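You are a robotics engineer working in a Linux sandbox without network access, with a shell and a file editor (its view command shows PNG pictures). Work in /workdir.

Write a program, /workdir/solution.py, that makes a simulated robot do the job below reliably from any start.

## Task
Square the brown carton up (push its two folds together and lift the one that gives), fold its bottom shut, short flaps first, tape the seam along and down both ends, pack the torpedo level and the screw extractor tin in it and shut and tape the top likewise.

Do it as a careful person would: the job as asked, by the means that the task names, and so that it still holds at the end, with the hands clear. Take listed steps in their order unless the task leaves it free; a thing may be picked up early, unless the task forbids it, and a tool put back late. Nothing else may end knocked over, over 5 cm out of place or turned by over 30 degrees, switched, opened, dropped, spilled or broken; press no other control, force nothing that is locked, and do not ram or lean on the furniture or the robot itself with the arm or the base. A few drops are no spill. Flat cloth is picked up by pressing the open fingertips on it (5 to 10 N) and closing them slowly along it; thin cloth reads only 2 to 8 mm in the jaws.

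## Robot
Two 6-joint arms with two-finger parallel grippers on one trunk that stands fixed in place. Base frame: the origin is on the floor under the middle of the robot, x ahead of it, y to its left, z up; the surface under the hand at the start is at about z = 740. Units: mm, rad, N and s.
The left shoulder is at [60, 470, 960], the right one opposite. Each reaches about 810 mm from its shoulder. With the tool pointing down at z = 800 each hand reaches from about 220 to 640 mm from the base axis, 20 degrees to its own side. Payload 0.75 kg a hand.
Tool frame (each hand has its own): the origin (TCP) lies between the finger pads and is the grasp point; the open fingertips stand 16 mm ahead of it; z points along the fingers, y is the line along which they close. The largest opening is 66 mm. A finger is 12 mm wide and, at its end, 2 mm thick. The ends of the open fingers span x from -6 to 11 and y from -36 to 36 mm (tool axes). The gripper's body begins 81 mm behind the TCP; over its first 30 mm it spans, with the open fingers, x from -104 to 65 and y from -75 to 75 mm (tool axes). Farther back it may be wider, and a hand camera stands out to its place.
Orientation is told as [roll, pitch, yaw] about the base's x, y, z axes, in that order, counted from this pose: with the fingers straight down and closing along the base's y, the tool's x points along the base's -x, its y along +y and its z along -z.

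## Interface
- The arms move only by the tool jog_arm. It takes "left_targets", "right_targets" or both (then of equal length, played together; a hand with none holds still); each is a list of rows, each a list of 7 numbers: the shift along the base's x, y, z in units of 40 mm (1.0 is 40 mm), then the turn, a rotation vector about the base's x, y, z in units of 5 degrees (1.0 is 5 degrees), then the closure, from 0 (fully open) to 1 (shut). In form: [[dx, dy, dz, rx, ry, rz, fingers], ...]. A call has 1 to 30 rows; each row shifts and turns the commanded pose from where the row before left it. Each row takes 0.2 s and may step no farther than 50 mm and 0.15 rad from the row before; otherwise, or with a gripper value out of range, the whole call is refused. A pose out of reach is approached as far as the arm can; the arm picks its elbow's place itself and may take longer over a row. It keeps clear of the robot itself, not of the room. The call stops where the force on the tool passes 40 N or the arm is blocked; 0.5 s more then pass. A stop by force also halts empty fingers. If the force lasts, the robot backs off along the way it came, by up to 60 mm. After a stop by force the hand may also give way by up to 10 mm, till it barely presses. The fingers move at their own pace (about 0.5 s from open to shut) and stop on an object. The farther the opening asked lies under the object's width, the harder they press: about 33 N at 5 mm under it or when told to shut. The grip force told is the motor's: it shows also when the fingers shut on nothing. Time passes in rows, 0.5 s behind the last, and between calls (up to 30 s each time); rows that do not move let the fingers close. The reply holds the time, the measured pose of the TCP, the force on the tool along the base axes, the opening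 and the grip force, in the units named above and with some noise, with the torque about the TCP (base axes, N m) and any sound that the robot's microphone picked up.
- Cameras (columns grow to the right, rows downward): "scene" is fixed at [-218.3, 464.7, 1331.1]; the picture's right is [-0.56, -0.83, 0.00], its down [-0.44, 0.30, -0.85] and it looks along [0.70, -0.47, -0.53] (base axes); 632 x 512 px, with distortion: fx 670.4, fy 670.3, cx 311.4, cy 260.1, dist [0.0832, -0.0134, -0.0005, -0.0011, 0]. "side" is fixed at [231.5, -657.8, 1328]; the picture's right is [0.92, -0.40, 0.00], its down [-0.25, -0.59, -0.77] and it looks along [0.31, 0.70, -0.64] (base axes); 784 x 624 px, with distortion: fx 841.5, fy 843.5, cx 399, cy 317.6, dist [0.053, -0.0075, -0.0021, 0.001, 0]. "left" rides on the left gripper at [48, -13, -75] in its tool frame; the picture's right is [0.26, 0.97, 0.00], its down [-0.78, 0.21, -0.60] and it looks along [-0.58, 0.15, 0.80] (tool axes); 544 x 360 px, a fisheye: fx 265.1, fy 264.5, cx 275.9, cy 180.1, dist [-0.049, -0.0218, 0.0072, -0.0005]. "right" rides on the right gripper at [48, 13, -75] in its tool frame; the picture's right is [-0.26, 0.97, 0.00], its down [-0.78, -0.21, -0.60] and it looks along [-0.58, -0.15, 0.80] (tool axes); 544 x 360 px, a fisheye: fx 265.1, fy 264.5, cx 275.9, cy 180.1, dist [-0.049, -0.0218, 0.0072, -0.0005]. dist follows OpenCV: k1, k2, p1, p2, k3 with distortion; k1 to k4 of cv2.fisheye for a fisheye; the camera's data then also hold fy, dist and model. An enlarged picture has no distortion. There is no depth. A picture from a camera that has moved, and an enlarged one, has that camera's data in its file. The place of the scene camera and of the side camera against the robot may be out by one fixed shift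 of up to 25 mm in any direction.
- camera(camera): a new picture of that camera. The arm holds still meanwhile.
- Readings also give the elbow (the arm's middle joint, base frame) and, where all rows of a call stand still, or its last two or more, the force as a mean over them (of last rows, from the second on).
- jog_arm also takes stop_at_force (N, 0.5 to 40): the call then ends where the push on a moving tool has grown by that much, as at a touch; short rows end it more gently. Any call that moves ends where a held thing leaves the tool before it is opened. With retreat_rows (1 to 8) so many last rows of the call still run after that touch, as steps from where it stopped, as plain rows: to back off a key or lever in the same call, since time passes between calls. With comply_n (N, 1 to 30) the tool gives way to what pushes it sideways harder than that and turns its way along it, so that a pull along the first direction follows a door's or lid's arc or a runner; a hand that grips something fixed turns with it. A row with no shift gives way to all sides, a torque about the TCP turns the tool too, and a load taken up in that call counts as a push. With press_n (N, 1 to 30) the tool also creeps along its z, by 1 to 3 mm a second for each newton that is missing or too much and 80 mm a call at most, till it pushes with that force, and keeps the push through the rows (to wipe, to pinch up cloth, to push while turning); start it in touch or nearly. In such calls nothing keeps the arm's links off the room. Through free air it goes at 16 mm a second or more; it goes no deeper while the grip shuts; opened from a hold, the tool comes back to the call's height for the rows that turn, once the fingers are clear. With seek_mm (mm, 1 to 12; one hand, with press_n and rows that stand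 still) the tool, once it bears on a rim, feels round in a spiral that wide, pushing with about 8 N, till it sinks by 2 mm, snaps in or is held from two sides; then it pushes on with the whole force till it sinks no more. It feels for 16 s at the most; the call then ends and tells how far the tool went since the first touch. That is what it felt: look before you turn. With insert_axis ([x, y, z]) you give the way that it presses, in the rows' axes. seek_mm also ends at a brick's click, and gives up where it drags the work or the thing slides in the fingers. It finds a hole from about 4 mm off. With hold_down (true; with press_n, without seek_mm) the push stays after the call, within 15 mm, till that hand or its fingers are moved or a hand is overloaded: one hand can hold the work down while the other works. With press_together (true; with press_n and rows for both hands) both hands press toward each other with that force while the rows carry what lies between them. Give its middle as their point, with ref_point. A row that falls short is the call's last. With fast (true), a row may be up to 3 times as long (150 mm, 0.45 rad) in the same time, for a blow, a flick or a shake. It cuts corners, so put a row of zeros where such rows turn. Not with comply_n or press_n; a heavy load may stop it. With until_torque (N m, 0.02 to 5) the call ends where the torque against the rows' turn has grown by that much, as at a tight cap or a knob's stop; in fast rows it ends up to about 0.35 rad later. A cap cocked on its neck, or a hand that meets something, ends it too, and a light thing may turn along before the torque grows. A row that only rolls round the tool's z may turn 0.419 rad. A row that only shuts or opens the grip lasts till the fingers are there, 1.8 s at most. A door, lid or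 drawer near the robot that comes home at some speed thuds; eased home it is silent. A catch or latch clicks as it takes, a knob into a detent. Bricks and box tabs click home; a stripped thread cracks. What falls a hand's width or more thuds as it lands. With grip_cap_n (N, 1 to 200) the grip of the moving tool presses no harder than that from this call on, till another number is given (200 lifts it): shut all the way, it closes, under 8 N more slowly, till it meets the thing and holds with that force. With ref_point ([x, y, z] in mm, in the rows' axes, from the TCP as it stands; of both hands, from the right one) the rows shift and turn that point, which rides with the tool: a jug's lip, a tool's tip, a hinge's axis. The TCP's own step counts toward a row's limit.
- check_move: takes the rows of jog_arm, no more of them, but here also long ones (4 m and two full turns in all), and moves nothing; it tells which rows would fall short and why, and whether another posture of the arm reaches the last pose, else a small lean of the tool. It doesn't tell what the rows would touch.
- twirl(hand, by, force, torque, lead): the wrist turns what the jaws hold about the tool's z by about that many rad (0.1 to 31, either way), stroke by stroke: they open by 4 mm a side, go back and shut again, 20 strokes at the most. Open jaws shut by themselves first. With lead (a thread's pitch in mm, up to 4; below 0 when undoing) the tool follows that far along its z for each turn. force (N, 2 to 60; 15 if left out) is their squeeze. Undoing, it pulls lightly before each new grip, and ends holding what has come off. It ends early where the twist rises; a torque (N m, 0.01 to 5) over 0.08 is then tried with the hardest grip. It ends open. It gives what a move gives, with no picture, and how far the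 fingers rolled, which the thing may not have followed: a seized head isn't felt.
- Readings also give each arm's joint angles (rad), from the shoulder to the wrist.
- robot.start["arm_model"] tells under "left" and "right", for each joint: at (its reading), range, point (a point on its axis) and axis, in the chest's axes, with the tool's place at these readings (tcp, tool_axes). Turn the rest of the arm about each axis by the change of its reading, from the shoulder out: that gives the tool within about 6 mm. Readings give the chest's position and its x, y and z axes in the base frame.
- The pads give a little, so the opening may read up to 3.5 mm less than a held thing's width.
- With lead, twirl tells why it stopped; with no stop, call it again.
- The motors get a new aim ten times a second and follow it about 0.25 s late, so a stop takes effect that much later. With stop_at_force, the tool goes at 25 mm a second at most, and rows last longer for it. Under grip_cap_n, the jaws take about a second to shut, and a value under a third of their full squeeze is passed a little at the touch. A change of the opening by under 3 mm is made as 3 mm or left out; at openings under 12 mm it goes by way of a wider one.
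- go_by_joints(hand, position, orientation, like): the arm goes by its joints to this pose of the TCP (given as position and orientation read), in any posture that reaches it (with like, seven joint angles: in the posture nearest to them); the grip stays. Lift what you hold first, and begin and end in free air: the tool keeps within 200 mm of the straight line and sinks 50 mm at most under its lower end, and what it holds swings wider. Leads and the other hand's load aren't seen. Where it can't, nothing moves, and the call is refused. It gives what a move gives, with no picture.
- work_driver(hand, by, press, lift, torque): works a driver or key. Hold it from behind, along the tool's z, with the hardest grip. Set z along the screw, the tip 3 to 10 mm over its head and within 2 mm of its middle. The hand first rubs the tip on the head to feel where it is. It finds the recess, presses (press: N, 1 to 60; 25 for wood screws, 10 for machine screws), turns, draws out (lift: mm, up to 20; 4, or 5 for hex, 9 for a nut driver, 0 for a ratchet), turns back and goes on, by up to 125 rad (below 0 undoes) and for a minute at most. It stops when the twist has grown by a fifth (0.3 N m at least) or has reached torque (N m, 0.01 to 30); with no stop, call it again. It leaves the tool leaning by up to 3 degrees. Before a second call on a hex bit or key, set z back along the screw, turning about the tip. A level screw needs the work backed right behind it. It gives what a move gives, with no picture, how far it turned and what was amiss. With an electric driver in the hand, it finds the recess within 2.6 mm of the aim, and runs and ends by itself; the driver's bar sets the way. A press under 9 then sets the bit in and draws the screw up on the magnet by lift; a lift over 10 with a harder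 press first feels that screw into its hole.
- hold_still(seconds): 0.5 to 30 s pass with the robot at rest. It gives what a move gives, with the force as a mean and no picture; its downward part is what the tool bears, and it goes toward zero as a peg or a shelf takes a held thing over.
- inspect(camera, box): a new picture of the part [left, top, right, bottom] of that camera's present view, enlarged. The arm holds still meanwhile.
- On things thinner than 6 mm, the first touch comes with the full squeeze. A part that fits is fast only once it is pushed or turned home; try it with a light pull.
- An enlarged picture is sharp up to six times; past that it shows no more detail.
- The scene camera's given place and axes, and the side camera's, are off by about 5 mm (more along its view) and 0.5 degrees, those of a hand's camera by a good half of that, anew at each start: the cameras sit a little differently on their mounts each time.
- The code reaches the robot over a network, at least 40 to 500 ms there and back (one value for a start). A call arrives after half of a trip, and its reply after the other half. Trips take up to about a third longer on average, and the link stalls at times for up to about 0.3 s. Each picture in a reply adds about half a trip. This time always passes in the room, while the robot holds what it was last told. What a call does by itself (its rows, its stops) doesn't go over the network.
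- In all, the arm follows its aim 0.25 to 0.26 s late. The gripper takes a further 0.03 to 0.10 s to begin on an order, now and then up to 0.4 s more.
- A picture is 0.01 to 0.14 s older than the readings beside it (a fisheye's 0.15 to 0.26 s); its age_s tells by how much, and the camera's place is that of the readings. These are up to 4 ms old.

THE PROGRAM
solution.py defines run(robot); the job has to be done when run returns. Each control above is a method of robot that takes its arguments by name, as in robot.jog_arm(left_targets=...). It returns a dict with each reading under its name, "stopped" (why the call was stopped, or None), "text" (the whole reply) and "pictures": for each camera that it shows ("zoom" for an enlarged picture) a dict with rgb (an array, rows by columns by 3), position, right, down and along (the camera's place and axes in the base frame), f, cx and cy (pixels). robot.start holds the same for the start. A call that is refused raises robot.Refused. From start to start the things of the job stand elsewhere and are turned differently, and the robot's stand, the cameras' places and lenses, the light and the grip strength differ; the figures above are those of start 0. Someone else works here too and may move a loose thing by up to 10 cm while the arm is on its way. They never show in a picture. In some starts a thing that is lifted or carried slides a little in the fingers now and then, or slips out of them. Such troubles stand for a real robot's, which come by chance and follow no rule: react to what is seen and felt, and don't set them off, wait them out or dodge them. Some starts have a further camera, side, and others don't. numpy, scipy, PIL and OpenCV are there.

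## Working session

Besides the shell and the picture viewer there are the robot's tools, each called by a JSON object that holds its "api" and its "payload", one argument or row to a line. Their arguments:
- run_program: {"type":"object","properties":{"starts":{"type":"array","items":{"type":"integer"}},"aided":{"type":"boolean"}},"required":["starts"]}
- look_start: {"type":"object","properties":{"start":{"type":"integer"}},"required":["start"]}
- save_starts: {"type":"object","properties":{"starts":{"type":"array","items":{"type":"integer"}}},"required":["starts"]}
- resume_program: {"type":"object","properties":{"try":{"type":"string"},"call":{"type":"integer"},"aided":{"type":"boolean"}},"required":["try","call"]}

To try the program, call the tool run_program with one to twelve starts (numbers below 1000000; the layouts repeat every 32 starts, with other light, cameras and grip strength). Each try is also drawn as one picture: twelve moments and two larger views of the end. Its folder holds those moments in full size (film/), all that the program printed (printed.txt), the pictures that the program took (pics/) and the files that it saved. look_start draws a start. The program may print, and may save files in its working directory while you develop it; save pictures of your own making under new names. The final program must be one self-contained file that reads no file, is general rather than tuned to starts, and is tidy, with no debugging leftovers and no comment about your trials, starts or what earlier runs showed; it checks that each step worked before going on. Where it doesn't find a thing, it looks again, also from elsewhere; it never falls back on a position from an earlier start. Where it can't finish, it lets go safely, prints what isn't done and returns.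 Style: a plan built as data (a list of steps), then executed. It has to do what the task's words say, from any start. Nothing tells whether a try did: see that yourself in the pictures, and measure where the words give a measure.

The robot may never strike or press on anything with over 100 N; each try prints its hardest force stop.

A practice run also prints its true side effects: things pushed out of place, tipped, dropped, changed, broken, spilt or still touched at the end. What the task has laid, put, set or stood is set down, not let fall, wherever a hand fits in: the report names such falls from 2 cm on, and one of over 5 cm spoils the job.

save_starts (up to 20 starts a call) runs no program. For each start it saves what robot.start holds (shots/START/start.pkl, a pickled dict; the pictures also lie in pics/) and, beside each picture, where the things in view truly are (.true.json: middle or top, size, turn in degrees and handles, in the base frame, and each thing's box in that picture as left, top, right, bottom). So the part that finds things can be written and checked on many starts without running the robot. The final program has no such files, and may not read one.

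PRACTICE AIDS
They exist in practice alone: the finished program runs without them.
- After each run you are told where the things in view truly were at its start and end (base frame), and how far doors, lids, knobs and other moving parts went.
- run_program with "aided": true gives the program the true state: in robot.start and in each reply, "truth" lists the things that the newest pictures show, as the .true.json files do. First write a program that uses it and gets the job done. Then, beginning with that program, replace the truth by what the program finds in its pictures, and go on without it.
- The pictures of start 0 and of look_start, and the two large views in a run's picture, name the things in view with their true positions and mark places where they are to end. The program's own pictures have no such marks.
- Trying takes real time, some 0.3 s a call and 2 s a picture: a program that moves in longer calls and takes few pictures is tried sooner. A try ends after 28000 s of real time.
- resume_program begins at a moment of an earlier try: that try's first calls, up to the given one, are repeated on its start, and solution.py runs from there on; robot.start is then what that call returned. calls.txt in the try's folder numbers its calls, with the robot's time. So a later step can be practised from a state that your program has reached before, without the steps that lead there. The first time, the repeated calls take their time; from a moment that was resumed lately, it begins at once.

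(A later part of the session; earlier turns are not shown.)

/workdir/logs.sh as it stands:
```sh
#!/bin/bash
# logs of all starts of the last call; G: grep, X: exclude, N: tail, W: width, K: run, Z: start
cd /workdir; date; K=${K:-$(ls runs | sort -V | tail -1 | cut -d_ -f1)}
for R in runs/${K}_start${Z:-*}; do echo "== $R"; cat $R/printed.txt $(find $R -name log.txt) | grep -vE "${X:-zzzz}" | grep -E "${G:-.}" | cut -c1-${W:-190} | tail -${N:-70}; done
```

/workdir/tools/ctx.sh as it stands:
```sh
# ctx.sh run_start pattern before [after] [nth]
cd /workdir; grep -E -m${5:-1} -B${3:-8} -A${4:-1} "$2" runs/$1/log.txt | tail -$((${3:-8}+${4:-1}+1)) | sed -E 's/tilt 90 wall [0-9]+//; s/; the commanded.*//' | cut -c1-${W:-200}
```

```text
truly, parts that move: brown carton front bottom flap turns from 90 (shut) to 0 (open) degrees: 0 at the start, 0 to 90.3 on the way, 90 at the end; brown carton left bottom flap turns from 90 (shut) to 0 (open) degrees: 0 at the start, 0 to 126.8 on the way, 89.8 at the end; brown carton back bottom flap turns from 90 (shut) to 0 (open) degrees: 0 at the start, 0 to 90.3 on the way, 90 at the end; brown carton left wall turns from 90 (shut) to 0 (open) degrees: 2 at the start, 2 to 135 on the way, 91 at the end; brown carton back wall turns from 90 (shut) to 0 (open) degrees: 178 at the start, 45 to 178 on the way, 89 at the end; brown carton right bottom flap turns from 90 (shut) to 0 (open) degrees: -0 at the start, -0 to 161 on the way, 89.8 at the end; brown carton right wall turns from 90 (shut) to 0 (open) degrees: 2 at the start, 2 to 135 on the way, 91 at the end; brown carton left top flap turns from 90 (shut) to 0 (open) degrees: 0 at the start, 0 to 125.1 on the way, 90 at the end

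start 55: the program ran to its end; ended at 811 s after 431 calls; force stops 0; side effects: none; picture: runs/093_start55/film.png
truly, at the start (base frame, mm): torpedo level middle [383.0, 206.0, 759.0], turned -122.0 degrees; brown carton inside top [425.0, -65.0, 828.0], turned -90.0 degrees; screw extractor tin middle [679.0, 181.0, 755.0], turned -157.0 degrees; brown carton left bottom flap middle [380.0, -30.0, 749.0], turned to 0.0 degrees (shut 90.0, open 0.0); brown carton front bottom flap middle [376.0, -65.0, 742.0], turned to 0.0 degrees (shut 90.0, open 0.0); brown carton back bottom flap middle [376.0, -235.0, 752.0], turned to 0.0 degrees (shut 90.0, open 0.0); brown carton left wall middle [470.0, -30.0, 749.0], turned to 2.0 degrees (shut 90.0, open 0.0); brown carton right bottom flap middle [380.0, -270.0, 745.0], turned to -0.0 degrees (shut 90.0, open 0.0); brown carton back wall middle [470.0, -235.0, 752.0], turned to 178.0 degrees (shut 90.0, open 0.0); brown carton right wall middle [470.0, -270.0, 745.0], turned to 2.0 degrees (shut 90.0, open 0.0); brown carton left top flap middle [560.0, -30.0, 749.0], turned to 0.0 degrees (shut 90.0, open 0.0); brown carton front top flap middle [564.0, -65.0, 742.0], turned to 0.0 degrees (shut 90.0, open 0.0)
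truly, at the end (base frame, mm): brown carton middle [445.0, -36.0, 792.0], turned -26.0 degrees; torpedo level middle [412.0, -87.0, 766.0], turned 154.0 degrees; brown carton inside top [407.0, -114.0, 748.0], turned -26.0 degrees; screw extractor tin middle [379.0, -141.0, 761.0], turned 156.0 degrees; brown carton back top flap middle [394.0, -156.0, 843.0], turned to 90.1 degrees (shut 90.0, open 0.0); brown carton back wall middle [375.0, -195.0, 792.0], turned to 92.3 degrees (shut 90.0, open 0.0); brown carton right top flap middle [480.0, -151.0, 839.0], turned to 90.1 degrees (shut 90.0, open 0.0); brown carton left top flap middle [340.0, -80.0, 839.0], turned to 90.0 degrees (shut 90.0, open 0.0); brown carton front top flap middle [426.0, -75.0, 843.0], turned to 90.3 degrees (shut 90.0, open 0.0); brown carton right wall middle [520.0, -169.0, 792.0], turned to 87.7 degrees (shut 90.0, open 0.0); brown carton back bottom flap middle [394.0, -156.0, 742.0], turned to 90.0 degrees (shut 90.0, open 0.0); red tape gun middle [516.0, -514.0, 769.0], turned 5.0 degrees; brown carton left wall middle [301.0, -62.0, 792.0], turned to 87.7 degrees (shut 90.0, open 0.0); brown carton left bottom flap middle [340.0, -80.0, 745.0], turned to 89.8 degrees (shut 90.0, open 0.0); brown carton front bottom flap middle [426.0, -75.0, 742.0], turned to 90.0 degrees (shut 90.0, open 0.0)
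truly, parts that move: brown carton left bottom flap turns from 90 (shut) to 0 (open) degrees: 0 at the start, 0 to 132.4 on the way, 89.8 at the end; brown carton front bottom flap turns from 90 (shut) to 0 (open) degrees: 0 at the start, 0 to 90.3 on the way, 90 at the end; brown carton back bottom flap turns from 90 (shut) to 0 (open) degrees: 0 at the start, 0 to 90.3 on the way, 90 at the end; brown carton left wall turns from 90 (shut) to 0 (open) degrees: 2 at the start, 2 to 135 on the way, 87.7 at the end; brown carton right bottom flap turns from 90 (shut) to 0 (open) degrees: -0 at the start, -0 to 159.6 on the way, 89.8 at the end; brown carton back wall turns from 90 (shut) to 0 (open) degrees: 178 at the start, 45 to 178 on the way, 92.3 at the end; brown carton right wall turns from 90 (shut) to 0 (open) degrees: 2 at the start, 2 to 135 on the way, 87.7 at the end; brown carton left top flap turns from 90 (shut) to 0 (open) degrees: 0 at the start, 0 to 124.1 on the way, 90 at the end

start 57: the program ran to its end; ended at 815 s after 427 calls; force stops 0; side effects: none; picture: runs/093_start57/film.png
truly, at the start (base frame, mm): brown carton middle [433.0, -127.0, 742.0], turned -91.0 degrees; torpedo level middle [295.0, 68.0, 759.0], turned 3.0 degrees; brown carton inside top [388.0, -127.0, 828.0], turned -91.0 degrees; screw extractor tin middle [549.0, 141.0, 755.0], turned 117.0 degrees; brown carton front bottom flap middle [339.0, -127.0, 742.0], turned to 0.0 degrees (shut 90.0, open 0.0); brown carton left bottom flap middle [343.0, -92.0, 749.0], turned to 0.0 degrees (shut 90.0, open 0.0); brown carton back bottom flap middle [337.0, -296.0, 752.0], turned to 0.0 degrees (shut 90.0, open 0.0); brown carton left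 wall middle [433.0, -92.0, 749.0], turned to 2.0 degrees (shut 90.0, open 0.0); brown carton right bottom flap middle [341.0, -332.0, 745.0], turned to -0.0 degrees (shut 90.0, open 0.0); brown carton back wall middle [431.0, -297.0, 752.0], turned to 178.0 degrees (shut 90.0, open 0.0); brown carton right wall middle [431.0, -333.0, 745.0], turned to 2.0 degrees (shut 90.0, open 0.0); brown carton left top flap middle [523.0, -93.0, 749.0], turned to 0.0 degrees (shut 90.0, open 0.0); brown carton front top flap middle [527.0, -128.0, 742.0], turned to 0.0 degrees (shut 90.0, open 0.0); brown carton back top flap middle [525.0, -298.0, 752.0], turned to 0.0 degrees (shut 90.0, open 0.0); brown carton right top flap middle [521.0, -333.0, 745.0], turned to -0.0 degrees (shut 90.0, open 0.0); leaflet middle [690.0, -160.0, 873.0], turned -93.0 degrees
truly, at the end (base frame, mm): brown carton middle [450.0, -34.0, 792.0], turned -26.0 degrees; torpedo level middle [413.0, -79.0, 766.0], turned -24.0 degrees; brown carton inside top [412.0, -112.0, 748.0], turned -26.0 degrees; screw extractor tin middle [383.0, -133.0, 762.0], turned 154.0 degrees; brown carton back top flap middle [394.0, -152.0, 843.0], turned to 90.1 degrees (shut 90.0, open 0.0); brown carton back wall middle [375.0, -191.0, 792.0], turned to 90.7 degrees (shut 90.0, open 0.0); brown carton right top flap middle [483.0, -147.0, 839.0], turned to 90.0 degrees (shut 90.0, open 0.0); brown carton left top flap middle [342.0, -77.0, 839.0], turned to 90.0 degrees (shut 90.0, open 0.0); brown carton front top flap middle [431.0, -73.0, 843.0], turned to 90.3 degrees (shut 90.0, open 0.0); brown carton right wall middle [522.0, -166.0, 792.0], turned to 89.3 degrees (shut 90.0, open 0.0); red tape gun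 middle [435.0, -530.0, 769.0], turned 6.0 degrees; brown carton back bottom flap middle [394.0, -152.0, 742.0], turned to 90.0 degrees (shut 90.0, open 0.0); brown carton right bottom flap middle [483.0, -147.0, 745.0], turned to 89.8 degrees (shut 90.0, open 0.0); brown carton left wall middle [303.0, -59.0, 792.0], turned to 89.3 degrees (shut 90.0, open 0.0); brown carton left bottom flap middle [342.0, -77.0, 745.0], turned to 89.8 degrees (shut 90.0, open 0.0); brown carton front bottom flap middle [431.0, -73.0, 742.0], turned to 90.0 degrees (shut 90.0, open 0.0)
truly, parts that move: brown carton front bottom flap turns from 90 (shut) to 0 (open) degrees: 0 at the start, 0 to 90.3 on the way, 90 at the end; brown carton left bottom flap turns from 90 (shut) to 0 (open) degrees: 0 at the start, 0 to 133.1 on the way, 89.8 at the end; brown carton back bottom flap turns from 90 (shut) to 0 (open) degrees: 0 at the start, 0 to 90.3 on the way, 90 at the end; brown carton left wall turns from 90 (shut) to 0 (open) degrees: 2 at the start, 2 to 135 on the way, 89.3 at the end; brown carton right bottom flap turns from 90 (shut) to 0 (open) degrees: -0 at the start, -0 to 159.7 on the way, 89.8 at the end; brown carton back wall turns from 90 (shut) to 0 (open) degrees: 178 at the start, 45 to 178 on the way, 90.7 at the end; brown carton right wall turns from 90 (shut) to 0 (open) degrees: 2 at the start, 2 to 135 on the way, 89.3 at the end; brown carton left top flap turns from 90 (shut) to 0 (open) degrees: 0 at the start, 0 to 128.4 on the way, 90 at the end

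start 58: the program ran to its end; ended at 908 s after 430 calls; force stops 0; side effects: none; picture: runs/093_start58/film.png
truly, at the start (base frame, mm): brown carton middle [406.0, -239.0, 742.0], turned -95.0 degrees; torpedo level middle [286.0, -8.0, 759.0], turned 136.0 degrees; brown carton inside top [361.0, -235.0, 828.0], turned -95.0 degrees; screw extractor tin middle [533.0, 32.0, 755.0], turned 82.0 degrees; brown carton back wall middle [391.0, -408.0, 752.0], turned to 178.0 degrees (shut 90.0, open 0.0); brown carton back bottom flap middle [298.0, -400.0, 752.0], turned to 0.0 degrees (shut 90.0, open 0.0); brown carton right wall middle [388.0, -444.0, 745.0], turned to 2.0 degrees (shut 90.0, open 0.0); brown carton right bottom flap middle [299.0, -436.0, 745.0], turned to -0.0 degrees (shut 90.0, open 0.0); brown carton back top flap middle [485.0, -416.0, 752.0], turned to 0.0 degrees (shut 90.0, open 0.0); brown carton front bottom flap middle [312.0, -231.0, 742.0], turned to 0.0 degrees (shut 90.0, open 0.0); brown carton right top flap middle [478.0, -451.0, 745.0], turned to -0.0 degrees (shut 90.0, open 0.0); brown carton left wall middle [409.0, -204.0, 749.0], turned to 2.0 degrees (shut 90.0, open 0.0); brown carton left bottom flap middle [319.0, -197.0, 749.0], turned to 0.0 degrees (shut 90.0, open 0.0); brown carton front top flap middle [499.0, -247.0, 742.0], turned to 0.0 degrees (shut 90.0, open 0.0); brown carton left top flap middle [498.0, -212.0, 749.0], turned to 0.0 degrees (shut 90.0, open 0.0); red tape gun middle [309.0, -631.0, 769.0], turned 3.0 degrees
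truly, at the end (base frame, mm): brown carton middle [448.0, -32.0, 792.0], turned -25.0 degrees; torpedo level middle [401.0, -73.0, 766.0], turned 155.0 degrees; brown carton inside top [411.0, -110.0, 748.0], turned -25.0 degrees; screw extractor tin middle [375.0, -129.0, 761.0], turned 155.0 degrees; brown carton back top flap middle [389.0, -148.0, 843.0], turned to 90.0 degrees (shut 90.0, open 0.0); brown carton back wall middle [371.0, -187.0, 792.0], turned to 88.9 degrees (shut 90.0, open 0.0); brown carton right top flap middle [481.0, -142.0, 839.0], turned to 90.0 degrees (shut 90.0, open 0.0); brown carton left top flap middle [338.0, -77.0, 839.0], turned to 90.0 degrees (shut 90.0, open 0.0); brown carton front top flap middle [429.0, -71.0, 843.0], turned to 90.3 degrees (shut 90.0, open 0.0); brown carton right wall middle [519.0, -161.0, 792.0], turned to 91.1 degrees (shut 90.0, open 0.0); brown carton back bottom flap middle [389.0, -148.0, 742.0], turned to 90.0 degrees (shut 90.0, open 0.0); brown carton left wall middle [299.0, -58.0, 792.0], turned to 91.1 degrees (shut 90.0, open 0.0); leaflet middle [700.0, -309.0, 873.0], turned -87.0 degrees; brown carton left bottom flap middle [338.0, -77.0, 745.0], turned to 89.8 degrees (shut 90.0, open 0.0); brown carton front bottom flap middle [429.0, -71.0, 742.0], turned to 90.0 degrees (shut 90.0, open 0.0); red tape gun middle [305.0, -632.0, 769.0], turned 3.0 degrees
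truly, parts that move: brown carton back wall turns from 90 (shut) to 0 (open) degrees: 178 at the start, 45 to 178 on the way, 88.9 at the end; brown carton back bottom flap turns from 90 (shut) to 0 (open) degrees: 0 at the start, -1.5 to 90.4 on the way, 90 at the end; brown carton right wall turns from 90 (shut) to 0 (open) degrees: 2 at the start, 2 to 135 on the way, 91.1 at the end; brown carton right bottom flap turns from 90 (shut) to 0 (open) degrees: -0 at the start, -0 to 160.8 on the way, 89.8 at the end; brown carton back top flap turns from 90 (shut) to 0 (open) degrees: 0 at the start, -1.9 to 90.4 on the way, 90 at the end; brown carton front bottom flap turns from 90 (shut) to 0 (open) degrees: 0 at the start, -1.5 to 90.4 on the way, 90 at the end; brown carton right top flap turns from 90 (shut) to 0 (open) degrees: -0 at the start, -0 to 161.1 on the way, 90 at the end; brown carton left wall turns from 90 (shut) to 0 (open) degrees: 2 at the start, 2 to 135 on the way, 91.1 at the end

start 59: the program ran to its end; ended at 849 s after 438 calls; force stops 0; side effects: none; picture: runs/093_start59/film.png
truly, at the start (base frame, mm): brown carton middle [420.0, -65.0, 742.0], turned -90.0 degrees; torpedo level middle [617.0, 55.0, 759.0], turned 100.0 degrees; brown carton inside top [375.0, -65.0, 828.0], turned -90.0 degrees; screw extractor tin middle [599.0, 206.0, 755.0], turned 18.0 degrees; brown carton back bottom flap middle [326.0, -235.0, 752.0], turned to 0.0 degrees (shut 90.0, open 0.0); brown carton front bottom flap middle [326.0, -65.0, 742.0], turned to 0.0 degrees (shut 90.0, open 0.0); brown carton left bottom flap middle [330.0, -30.0, 749.0], turned to 0.0 degrees (shut 90.0, open 0.0); brown carton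 back wall middle [420.0, -235.0, 752.0], turned to 178.0 degrees (shut 90.0, open 0.0); brown carton right bottom flap middle [330.0, -270.0, 745.0], turned to -0.0 degrees (shut 90.0, open 0.0); brown carton left wall middle [420.0, -30.0, 749.0], turned to 2.0 degrees (shut 90.0, open 0.0); brown carton right wall middle [420.0, -270.0, 745.0], turned to 2.0 degrees (shut 90.0, open 0.0); brown carton back top flap middle [514.0, -235.0, 752.0], turned to 0.0 degrees (shut 90.0, open 0.0); brown carton front top flap middle [514.0, -65.0, 742.0], turned to 0.0 degrees (shut 90.0, open 0.0); brown carton left top flap middle [510.0, -30.0, 749.0], turned to 0.0 degrees (shut 90.0, open 0.0); brown carton right top flap middle [510.0, -270.0, 745.0], turned to -0.0 degrees (shut 90.0, open 0.0)
truly, at the end (base frame, mm): brown carton middle [443.0, -28.0, 792.0], turned -26.0 degrees; torpedo level middle [410.0, -77.0, 766.0], turned 154.0 degrees; brown carton inside top [405.0, -106.0, 748.0], turned -26.0 degrees; screw extractor tin middle [376.0, -131.0, 761.0], turned -24.0 degrees; brown carton back top flap middle [391.0, -148.0, 843.0], turned to 90.1 degrees (shut 90.0, open 0.0); brown carton back wall middle [372.0, -186.0, 792.0], turned to 92.2 degrees (shut 90.0, open 0.0); brown carton right top flap middle [477.0, -143.0, 839.0], turned to 90.1 degrees (shut 90.0, open 0.0); brown carton left top flap middle [338.0, -71.0, 839.0], turned to 90.0 degrees (shut 90.0, open 0.0); brown carton right wall middle [517.0, -161.0, 792.0], turned to 87.8 degrees (shut 90.0, open 0.0); brown carton front top flap middle [424.0, -66.0, 843.0], turned to 90.3 degrees (shut 90.0, open 0.0); brown carton back bottom flap middle [391.0, -148.0, 742.0], turned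 to 90.0 degrees (shut 90.0, open 0.0); red tape gun middle [465.0, -512.0, 769.0], turned 4.0 degrees; brown carton right bottom flap middle [477.0, -143.0, 745.0], turned to 89.8 degrees (shut 90.0, open 0.0); brown carton left wall middle [298.0, -53.0, 792.0], turned to 87.8 degrees (shut 90.0, open 0.0); brown carton left bottom flap middle [338.0, -71.0, 745.0], turned to 89.8 degrees (shut 90.0, open 0.0); brown carton front bottom flap middle [424.0, -66.0, 742.0], turned to 90.0 degrees (shut 90.0, open 0.0)
truly, parts that move: brown carton back bottom flap turns from 90 (shut) to 0 (open) degrees: 0 at the start, 0 to 90.3 on the way, 90 at the end; brown carton front bottom flap turns from 90 (shut) to 0 (open) degrees: 0 at the start, 0 to 90.3 on the way, 90 at the end; brown carton left bottom flap turns from 90 (shut) to 0 (open) degrees: 0 at the start, 0 to 126.9 on the way, 89.8 at the end; brown carton back wall turns from 90 (shut) to 0 (open) degrees: 178 at the start, 45 to 178 on the way, 92.2 at the end; brown carton right bottom flap turns from 90 (shut) to 0 (open) degrees: -0 at the start, -0 to 162.1 on the way, 89.8 at the end; brown carton left wall turns from 90 (shut) to 0 (open) degrees: 2 at the start, 2 to 135 on the way, 87.8 at the end; brown carton right wall turns from 90 (shut) to 0 (open) degrees: 2 at the start, 2 to 135 on the way, 87.8 at the end; brown carton back top flap turns from 90 (shut) to 0 (open) degrees: 0 at the start, -1.7 to 90.3 on the way, 90.1 at the end

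start 62: the program ran to its end; ended at 880 s after 424 calls; force stops 0; side effects: none; picture: runs/093_start62/film.png
truly, at the start (base frame, mm): brown carton middle [388.0, -113.0, 742.0], turned -89.0 degrees; torpedo level middle [322.0, 72.0, 759.0], turned 10.0 degrees; brown carton inside top [344.0, -113.0, 828.0], turned -89.0 degrees; screw extractor tin middle [541.0, 154.0, 755.0], turned -58.0 degrees; brown carton back wall middle [390.0, -283.0, 752.0], turned to 178.0 degrees (shut 90.0, open 0.0); brown carton back top flap middle [484.0, -281.0, 752.0], turned to 0.0 degrees (shut 90.0, open 0.0); brown carton back bottom flap middle [297.0, -284.0, 752.0], turned to 0.0 degrees (shut 90.0, open 0.0); brown carton front top flap middle [482.0, -112.0, 742.0], turned to 0.0 degrees (shut 90.0, open 0.0); brown carton left wall middle [388.0, -78.0, 749.0], turned to 2.0 degrees (shut 90.0, open 0.0); brown carton left top flap middle [478.0, -76.0, 749.0], turned to 0.0 degrees (shut 90.0, open 0.0); brown carton front bottom flap middle [295.0, -114.0, 742.0], turned to 0.0 degrees (shut 90.0, open 0.0); brown carton left bottom flap middle [298.0, -79.0, 749.0], turned to 0.0 degrees (shut 90.0, open 0.0); red tape gun middle [484.0, -510.0, 769.0], turned -14.0 degrees; leaflet middle [741.0, -116.0, 873.0], turned -95.0 degrees
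truly, at the end (base frame, mm): brown carton middle [444.0, -25.0, 792.0], turned -24.0 degrees; torpedo level middle [404.0, -70.0, 766.0], turned -25.0 degrees; brown carton inside top [408.0, -104.0, 748.0], turned -24.0 degrees; screw extractor tin middle [377.0, -129.0, 762.0], turned -23.0 degrees; brown carton back top flap middle [386.0, -142.0, 843.0], turned to 90.0 degrees (shut 90.0, open 0.0); brown carton back wall middle [368.0, -181.0, 792.0], turned to 88.6 degrees (shut 90.0, open 0.0); brown carton right top flap middle [478.0, -135.0, 839.0], turned to 90.0 degrees (shut 90.0, open 0.0); brown carton left top flap middle [334.0, -72.0, 839.0], turned to 90.0 degrees (shut 90.0, open 0.0); brown carton front top flap middle [426.0, -65.0, 843.0], turned to 90.3 degrees (shut 90.0, open 0.0); brown carton right wall middle [517.0, -154.0, 792.0], turned to 91.4 degrees (shut 90.0, open 0.0); brown carton back bottom flap middle [386.0, -142.0, 742.0], turned to 90.0 degrees (shut 90.0, open 0.0); red tape gun middle [486.0, -513.0, 769.0], turned -14.0 degrees; brown carton left wall middle [295.0, -53.0, 792.0], turned to 91.4 degrees (shut 90.0, open 0.0); brown carton left bottom flap middle [334.0, -72.0, 745.0], turned to 89.8 degrees (shut 90.0, open 0.0); brown carton front bottom flap middle [426.0, -65.0, 742.0], turned to 90.0 degrees (shut 90.0, open 0.0)
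truly, parts that move: brown carton back wall turns from 90 (shut) to 0 (open) degrees: 178 at the start, 45 to 178 on the way, 88.6 at the end; brown carton back top flap turns from 90 (shut) to 0 (open) degrees: 0 at the start, -1.7 to 90.3 on the way, 90 at the end; brown carton back bottom flap turns from 90 (shut) to 0 (open) degrees: 0 at the start, -1.5 to 90.3 on the way, 90 at the end; brown carton front top flap turns from 90 (shut) to 0 (open) degrees: 0 at the start, -1.5 to 90.3 on the way, 90.3 at the end; brown carton left wall turns from 90 (shut) to 0 (open) degrees: 2 at the start, 2 to 135 on the way, 91.4 at the end; brown carton left top flap turns from 90 (shut) to 0 (open) degrees: 0 at the start, 0 to 128.4 on the way, 90 at the end; brown carton front bottom flap turns from 90 (shut) to 0 (open) degrees: 0 at the start, -1.5 to 90.3 on the way, 90 at the end; brown carton left bottom flap turns from 90 (shut) to 0 (open) degrees: 0 at the start, 0 to 128.3 on the way, 89.8 at the end

start 70: the program ran to its end; ended at 878 s after 412 calls; force stops 0; side effects: none; picture: runs/093_start70/film.png
truly, at the start (base frame, mm): brown carton middle [461.0, -243.0, 742.0], turned -67.0 degrees; torpedo level middle [358.0, -20.0, 759.0], turned 170.0 degrees; brown carton inside top [420.0, -260.0, 828.0], turned -67.0 degrees; screw extractor tin middle [429.0, 136.0, 755.0], turned -157.0 degrees; brown carton front bottom flap middle [375.0, -280.0, 742.0], turned to 0.0 degrees (shut 90.0, open 0.0); brown carton left bottom flap middle [365.0, -246.0, 749.0], turned to 0.0 degrees (shut 90.0, open 0.0); brown carton back bottom flap middle [441.0, -436.0, 752.0], turned to 0.0 degrees (shut 90.0, open 0.0); brown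 carton right bottom flap middle [458.0, -467.0, 745.0], turned to -0.0 degrees (shut 90.0, open 0.0); brown carton left wall middle [448.0, -211.0, 749.0], turned to 2.0 degrees (shut 90.0, open 0.0); brown carton back wall middle [527.0, -400.0, 752.0], turned to 178.0 degrees (shut 90.0, open 0.0); brown carton right wall middle [541.0, -432.0, 745.0], turned to 2.0 degrees (shut 90.0, open 0.0); brown carton left top flap middle [531.0, -176.0, 749.0], turned to 0.0 degrees (shut 90.0, open 0.0); brown carton front top flap middle [548.0, -207.0, 742.0], turned to 0.0 degrees (shut 90.0, open 0.0); brown carton back top flap middle [614.0, -364.0, 752.0], turned to 0.0 degrees (shut 90.0, open 0.0); red tape gun middle [423.0, -650.0, 769.0], turned 19.0 degrees; brown carton right top flap middle [624.0, -397.0, 745.0], turned to -0.0 degrees (shut 90.0, open 0.0)
truly, at the end (base frame, mm): brown carton middle [447.0, -34.0, 792.0], turned -25.0 degrees; torpedo level middle [402.0, -78.0, 766.0], turned 157.0 degrees; brown carton inside top [409.0, -112.0, 748.0], turned -25.0 degrees; screw extractor tin middle [377.0, -135.0, 762.0], turned 156.0 degrees; brown carton back top flap middle [387.0, -150.0, 843.0], turned to 90.0 degrees (shut 90.0, open 0.0); brown carton back wall middle [368.0, -189.0, 792.0], turned to 88.6 degrees (shut 90.0, open 0.0); brown carton right top flap middle [479.0, -144.0, 839.0], turned to 90.0 degrees (shut 90.0, open 0.0); brown carton left top flap middle [336.0, -78.0, 839.0], turned to 90.0 degrees (shut 90.0, open 0.0); brown carton front top flap middle [428.0, -73.0, 843.0], turned to 90.3 degrees (shut 90.0, open 0.0); brown carton right wall middle [517.0, -164.0, 792.0], turned to 91.4 degrees (shut 90.0, open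 0.0); brown carton back bottom flap middle [387.0, -150.0, 742.0], turned to 90.0 degrees (shut 90.0, open 0.0); brown carton right bottom flap middle [479.0, -144.0, 745.0], turned to 89.8 degrees (shut 90.0, open 0.0); brown carton left wall middle [297.0, -59.0, 792.0], turned to 91.4 degrees (shut 90.0, open 0.0); brown carton left bottom flap middle [336.0, -78.0, 745.0], turned to 89.8 degrees (shut 90.0, open 0.0); brown carton front bottom flap middle [428.0, -73.0, 742.0], turned to 90.0 degrees (shut 90.0, open 0.0); red tape gun middle [425.0, -650.0, 769.0], turned 20.0 degrees
truly, parts that move: brown carton front bottom flap turns from 90 (shut) to 0 (open) degrees: 0 at the start, 0 to 90.3 on the way, 90 at the end; brown carton left bottom flap turns from 90 (shut) to 0 (open) degrees: 0 at the start, 0 to 129.7 on the way, 89.8 at the end; brown carton back bottom flap turns from 90 (shut) to 0 (open) degrees: 0 at the start, 0 to 90.3 on the way, 90 at the end; brown carton right bottom flap turns from 90 (shut) to 0 (open) degrees: -0 at the start, -0 to 159.4 on the way, 89.8 at the end; brown carton left wall turns from 90 (shut) to 0 (open) degrees: 2 at the start, 2 to 135 on the way, 91.4 at the end; brown carton back wall turns from 90 (shut) to 0 (open) degrees: 178 at the start, 45 to 178 on the way, 88.6 at the end; brown carton right wall turns from 90 (shut) to 0 (open) degrees: 2 at the start, 2 to 135 on the way, 91.4 at the end; brown carton left top flap turns from 90 (shut) to 0 (open) degrees: 0 at the start, 0 to 128.4 on the way, 90 at the end
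```

```bash
cd /workdir; G='TROUBLE|END|CRASH|CHECK|Not done|UNSEEN|taped shut' N=30 W=170 K=093 ./logs.sh
```

```text
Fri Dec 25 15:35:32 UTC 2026
== runs/093_start40
The carton is packed and taped shut.
END t=850/1049 troubles 0
== runs/093_start43
The carton is packed and taped shut.
END t=842/1016 troubles 0
== runs/093_start44
CHECK FAILED
The carton is packed and taped shut.
END t=1054/1192 troubles 1
== runs/093_start49
TROUBLE stopped in row 16 (left hand): the held thing left the tool; the commanded pose is now the measured one
The carton is packed and taped shut.
END t=842/1022 troubles 1
== runs/093_start50
CHECK FAILED
CHECK FAILED
The carton is packed and taped shut.
END t=1163/1384 troubles 2
== runs/093_start54
The carton is packed and taped shut.
END t=778/927 troubles 0
== runs/093_start55
The carton is packed and taped shut.
END t=811/994 troubles 0
== runs/093_start57
The carton is packed and taped shut.
END t=815/992 troubles 0
== runs/093_start58
The carton is packed and taped shut.
END t=908/1080 troubles 0
== runs/093_start59
The carton is packed and taped shut.
END t=849/1048 troubles 0
== runs/093_start62
The carton is packed and taped shut.
END t=880/1054 troubles 0
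== runs/093_start70
The carton is packed and taped shut.
END t=877/1020 troubles 0
```

```bash
cd /workdir; cp -r src old/src_093; wc -l src/*.py; cat mk.sh; cat logs.sh
```

```text
  294 src/a_arms.py
  353 src/b_sight.py
  377 src/c_things.py
  278 src/d_carton.py
  181 src/e_tape.py
   87 src/f_plan.py
  142 src/z_dev.py
 1712 total
#!/bin/bash
# usage: [R=run_start S=step] [LOOK="'tape',"] [PEEK=3,4] [STOP=n] [MT=n] mk.sh [extra.py]   (S: resume where that step first begins; prints the call)
cd /workdir
python3 - "$@" <<'PY'
import glob,os,sys,pickle,base64
E=os.environ.get; S=''; CALL=0
if E('R'):
    d=sorted(glob.glob(f"runs/{E('R')}*"))[-1]
    L=[l.split() for l in open(d+'/state.txt')]; L=[l for l in L if pickle.loads(base64.b64decode(l[1]))['index']==int(E('S'))][int(E('K','0'))]
    S=L[1]; CALL=L[0]; print('resume',d,'call',CALL)
src=''.join(open(f).read() for f in sorted(glob.glob('src/[a-y]_*.py')))
open('final.py','w').write(src)
open('solution.py','w').write(src+open('src/z_dev.py').read()+f"CALL={CALL}\nSTATE='{S}'\nLOOK=[{E('LOOK','')}]\nPEEK=[{E('PEEK','')}]\nSTOP={E('STOP','99')}\nMAXTROUBLE={E('MT','3')}\n"+''.join(open(f).read() for f in sys.argv[1:]))
PY
python3 tools/names.py; date
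#!/bin/bash
# logs of all starts of the last call; G: grep, X: exclude, N: tail, W: width, K: run, Z: start
cd /workdir; date; K=${K:-$(ls runs | sort -V | tail -1 | cut -d_ -f1)}
for R in runs/${K}_start${Z:-*}; do echo "== $R"; cat $R/printed.txt $(find $R -name log.txt) | grep -vE "${X:-zzzz}" | grep -E "${G:-.}" | cut -c1-${W:-190} | tail -${N:-70}; done
```

```bash
cd /workdir; W=170 tools/ctx.sh 093_start44 'CHECK FAILED' 25 6 1; echo ------; W=170 tools/ctx.sh 093_start50 'CHECK FAILED' 25 4 1; echo -----; W=170 tools/ctx.sh 093_start50 'CHECK FAILED' 14 4 2
```

```text
m tape:42 #397 | r(182 29 1095) e(0 4 -1) F(2 -14 -10) w23 TEXT heard: snap
m tape:44 #398 | l(404 -23 912) e(-2 0 -11) F(0 0 -7) w66
m tape:45 #399 | l(385 329 1056) e(5 -1 16) F(13 -7 3) w66
STEP 22 lay the tape gun down after the top t=780/941
m lay_gun_down:2/put_back:4 #400 | r(503 -599 1209) e(8 -2 -2) F(11 1 -1) w23
m lay_gun_down:2/put_back:4 #401 | r(553 -390 1243) e(-3 1 0)(-2 5 0) F(-4 2 -9) w22
m lay_gun_down:2/put_back:4 #402 | r(422 -595 996) e(-8 0 8) F(11 -6 -3) w22
m lay_gun_down:2/put_back:5 #403 | r(471 -595 797) e(1 0 4) F(-7 2 4) w22
m lay_gun_down:2/put_back:6 #404 | r(470 -595 766) e(0 0 1) F(-8 3 6) w22
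m lay_gun_down:2/put_back:7/release:4 #405 | r(471 -594 767) e(1 1 2) F(-7 3 6) w62
m lay_gun_down:2/put_back:8 #406 | r(469 -596 841) e(-1 -1 -2) F(2 2 -8) w65
  find e gun (663 -589) 11 w22 ['0.76/70', '0.52/33', '0.16/11', '0.33/18', '0.38/34', '0.53/33'] err (-1 -1) 0.0 tilt 0
STEP 23 look the top's tape over t=803/966
m look_down_ends:2 #408 | l(268 -37 934) e(-4 2 -2) F(-6 17 -3) w66
m look_down_ends:2 #409 | r(587 -398 1327) e(9 -2 -5) F(2 1 -5) w65
m look_down_ends:2 #411 | r(444 -454 1139) e(-3 2 5) F(13 0 6) w65
m look_down_ends:2 #412 | r(511 -207 913) e(-6 -1 -3) F(-15 -8 -1) w65
m look_down_ends:3 #413 | l(273 -38 875) e(0 1 -1) F(-6 17 0) w66 | r(545 -175 875) e(2 0 -1) F(-22 -12 -3) w65
m taped:3 #416 | l(271 -41 926) e(0 -2 -10) F(1 -2 -6) w66 | r(516 -207 908) e(-1 -1 -8) F(20 10 0) w65
  see taped:4 (412 -107 64 1 89 90 88 90) share 0.70 [0.78 0.59] n 124 cov 0.91
   true (411 -107) 65 z792  bottom 90 90 90 90 top 90 90 90 90 #416
  tape left ############
  tape right ############
  tape left ..#
  tape right ###
CHECK FAILED
   true (411 -107) 65 z792  bottom 90 90 90 90 top 90 90 90 90 #417
Trouble in the step 'look the top's tape over': the check shows that it has not worked
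m let_go:10 #418 | l(268 -41 970) e(1 -2 -1) F(1 -2 -7) w66 | r(522 -206 956) e(2 2 3) F(-9 -4 -6) w65
m let_go:14 #419 | l(268 -42 1030) e(0 -1 10) F(-7 22 -7) w66
m let_go:14 #420 | r(515 -211 1014) e(-7 -5 -6) F(0 0 -6) w65 WARN {'right beyond': 12}
m let_go:19 #421 | l(382 332 1043) e(2 2 3) F(12 -5 4) w66
------
m tape:42 #233 | r(156 3 1180) e(0 5 2) F(2 -13 -10) w23 TEXT heard: snap
m tape:44 #234 | l(387 -27 996) e(1 -2 -9) F(1 -1 -7) w66
m tape:45 #235 | l(379 329 1054) e(-1 -1 14) F(10 -5 3) w66
STEP 11 lay the tape gun down after the bottom t=386/536
m lay_gun_down:2/put_back:4 #236 | r(536 -595 1252) e(8 1 2) F(-4 0 -12) w22
m lay_gun_down:2/put_back:4 #237 | r(556 -398 1228) e(0 -8 -15)(-2 5 0) F(7 0 -4) w22
m lay_gun_down:2/put_back:4 #238 | r(420 -593 1001) e(-10 2 13) F(12 -8 -3) w22
m lay_gun_down:2/put_back:5 #239 | r(468 -595 797) e(-2 0 4) F(-8 3 3) w22
m lay_gun_down:2/put_back:6 #240 | r(470 -594 767) e(0 1 2) F(-9 5 6) w22
m lay_gun_down:2/put_back:7/release:4 #241 | r(472 -594 768) e(2 1 3) F(-6 3 6) w62
m lay_gun_down:2/put_back:8 #242 | r(470 -597 839) e(0 -2 -4) F(1 0 -8) w65
  find e gun (665 -584) 12 w22 ['0.78/93', '0.50/42', '0.42/39', '0.49/38', '0.45/53', '0.60/52'] err (-1 -1) 0.3 tilt 0
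STEP 12 look the bottom's tape over t=409/564
m look_down_ends:2 #244 | l(253 -49 1015) e(-1 2 -4) F(-7 23 -8) w66
m look_down_ends:2 #245 | r(592 -399 1325) e(13 -1 -4) F(2 0 -6) w65
m look_down_ends:2 #247 | r(385 -453 1135) e(-8 3 9) F(9 1 3) w65
m look_down_ends:2 #248 | r(507 -201 994) e(-3 0 -5) F(-20 -11 -6) w65
m look_down_ends:3 #249 | l(255 -48 958) e(0 3 -1) F(1 -2 5) w66 | r(523 -178 955) e(-12 -11 -4) F(-9 -5 0) w65 WARN {'right beyond': 16}
m taped:3 #252 | l(254 -54 1015) e(1 -3 -4) F(-2 3 -6) w66 | r(510 -200 988) e(0 1 -11) F(23 13 3) w65
  see taped:4 (396 -104 68 -1 90 90 89 90) share 0.82 [0.85 0.78] n 208 cov 0.92
   true (396 -103) 68 z876  bottom 90 90 90 90 top 0 0 0 2 #252
  tape left #.##########
  tape right #####.######
  tape left ###
  tape right ...
CHECK FAILED
   true (396 -103) 68 z876  bottom 90 90 90 90 top 0 0 0 2 #253
Trouble in the step 'look the bottom's tape over': the check shows that it has not worked
m let_go:10 #254 | l(244 -37 1042) e(-6 15 -18) F(4 -9 -3) w66 | r(503 -206 1035) e(-10 -6 2) F(-7 -2 -8) w65 WARN {'left beyond': 19, 'right beyond': 16}
m let_go:19 #255 | l(379 332 1056) e(-1 2 16) F(12 -6 5) w66
-----
  find e gun (666 -586) 11 w22 ['0.85/81', '0.54/34', '0.21/15', '0.36/20', '0.38/35', '0.53/33'] err (-1 0) 0.8 tilt 0
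STEP 12 look the bottom's tape over t=585/773
m look_down_ends:2 #321 | l(255 -48 1013) e(-3 0 -5) F(-8 23 -7) w66
m look_down_ends:2 #322 | r(589 -396 1327) e(11 1 -4) F(2 -1 -4) w65
m look_down_ends:2 #324 | r(381 -456 1135) e(-5 0 8) F(13 -1 6) w65
m look_down_ends:2 #325 | r(509 -197 995) e(-5 0 -4) F(-2 -2 3) w65
m look_down_ends:3 #326 | l(260 -44 958) e(1 4 -1) F(-5 11 -1) w66 | r(522 -175 955) e(-17 -12 -4) F(2 0 5) w65 WARN {'right beyond': 21}
m taped:3 #329 | l(257 -53 1018) e(0 -5 -1) F(-1 6 -6) w66 | r(515 -196 984) e(1 1 -15) F(0 1 -7) w65
  see taped:4 (397 -104 68 -1 90 94 90 91) share 0.77 [0.74 0.8 ] n 196 cov 0.91
   true (397 -103) 68 z876  bottom 90 90 90 90 top 0 0 0 2 #329
  tape left #.##########
  tape right ############
  tape left ###
  tape right .##
CHECK FAILED
   true (397 -103) 68 z876  bottom 90 90 90 90 top 0 0 0 2 #330
Trouble in the step 'look the bottom's tape over': the check shows that it has not worked
m let_go:10 #331 | l(248 -35 1046) e(-4 16 -17) F(7 -20 6) w66 | r(502 -205 1017) e(-17 -8 -12) F(3 2 -7) w65 WARN {'left beyond': 19, 'right beyond': 21}
m let_go:19 #332 | l(381 332 1053) e(1 2 13) F(12 -5 4) w66
```

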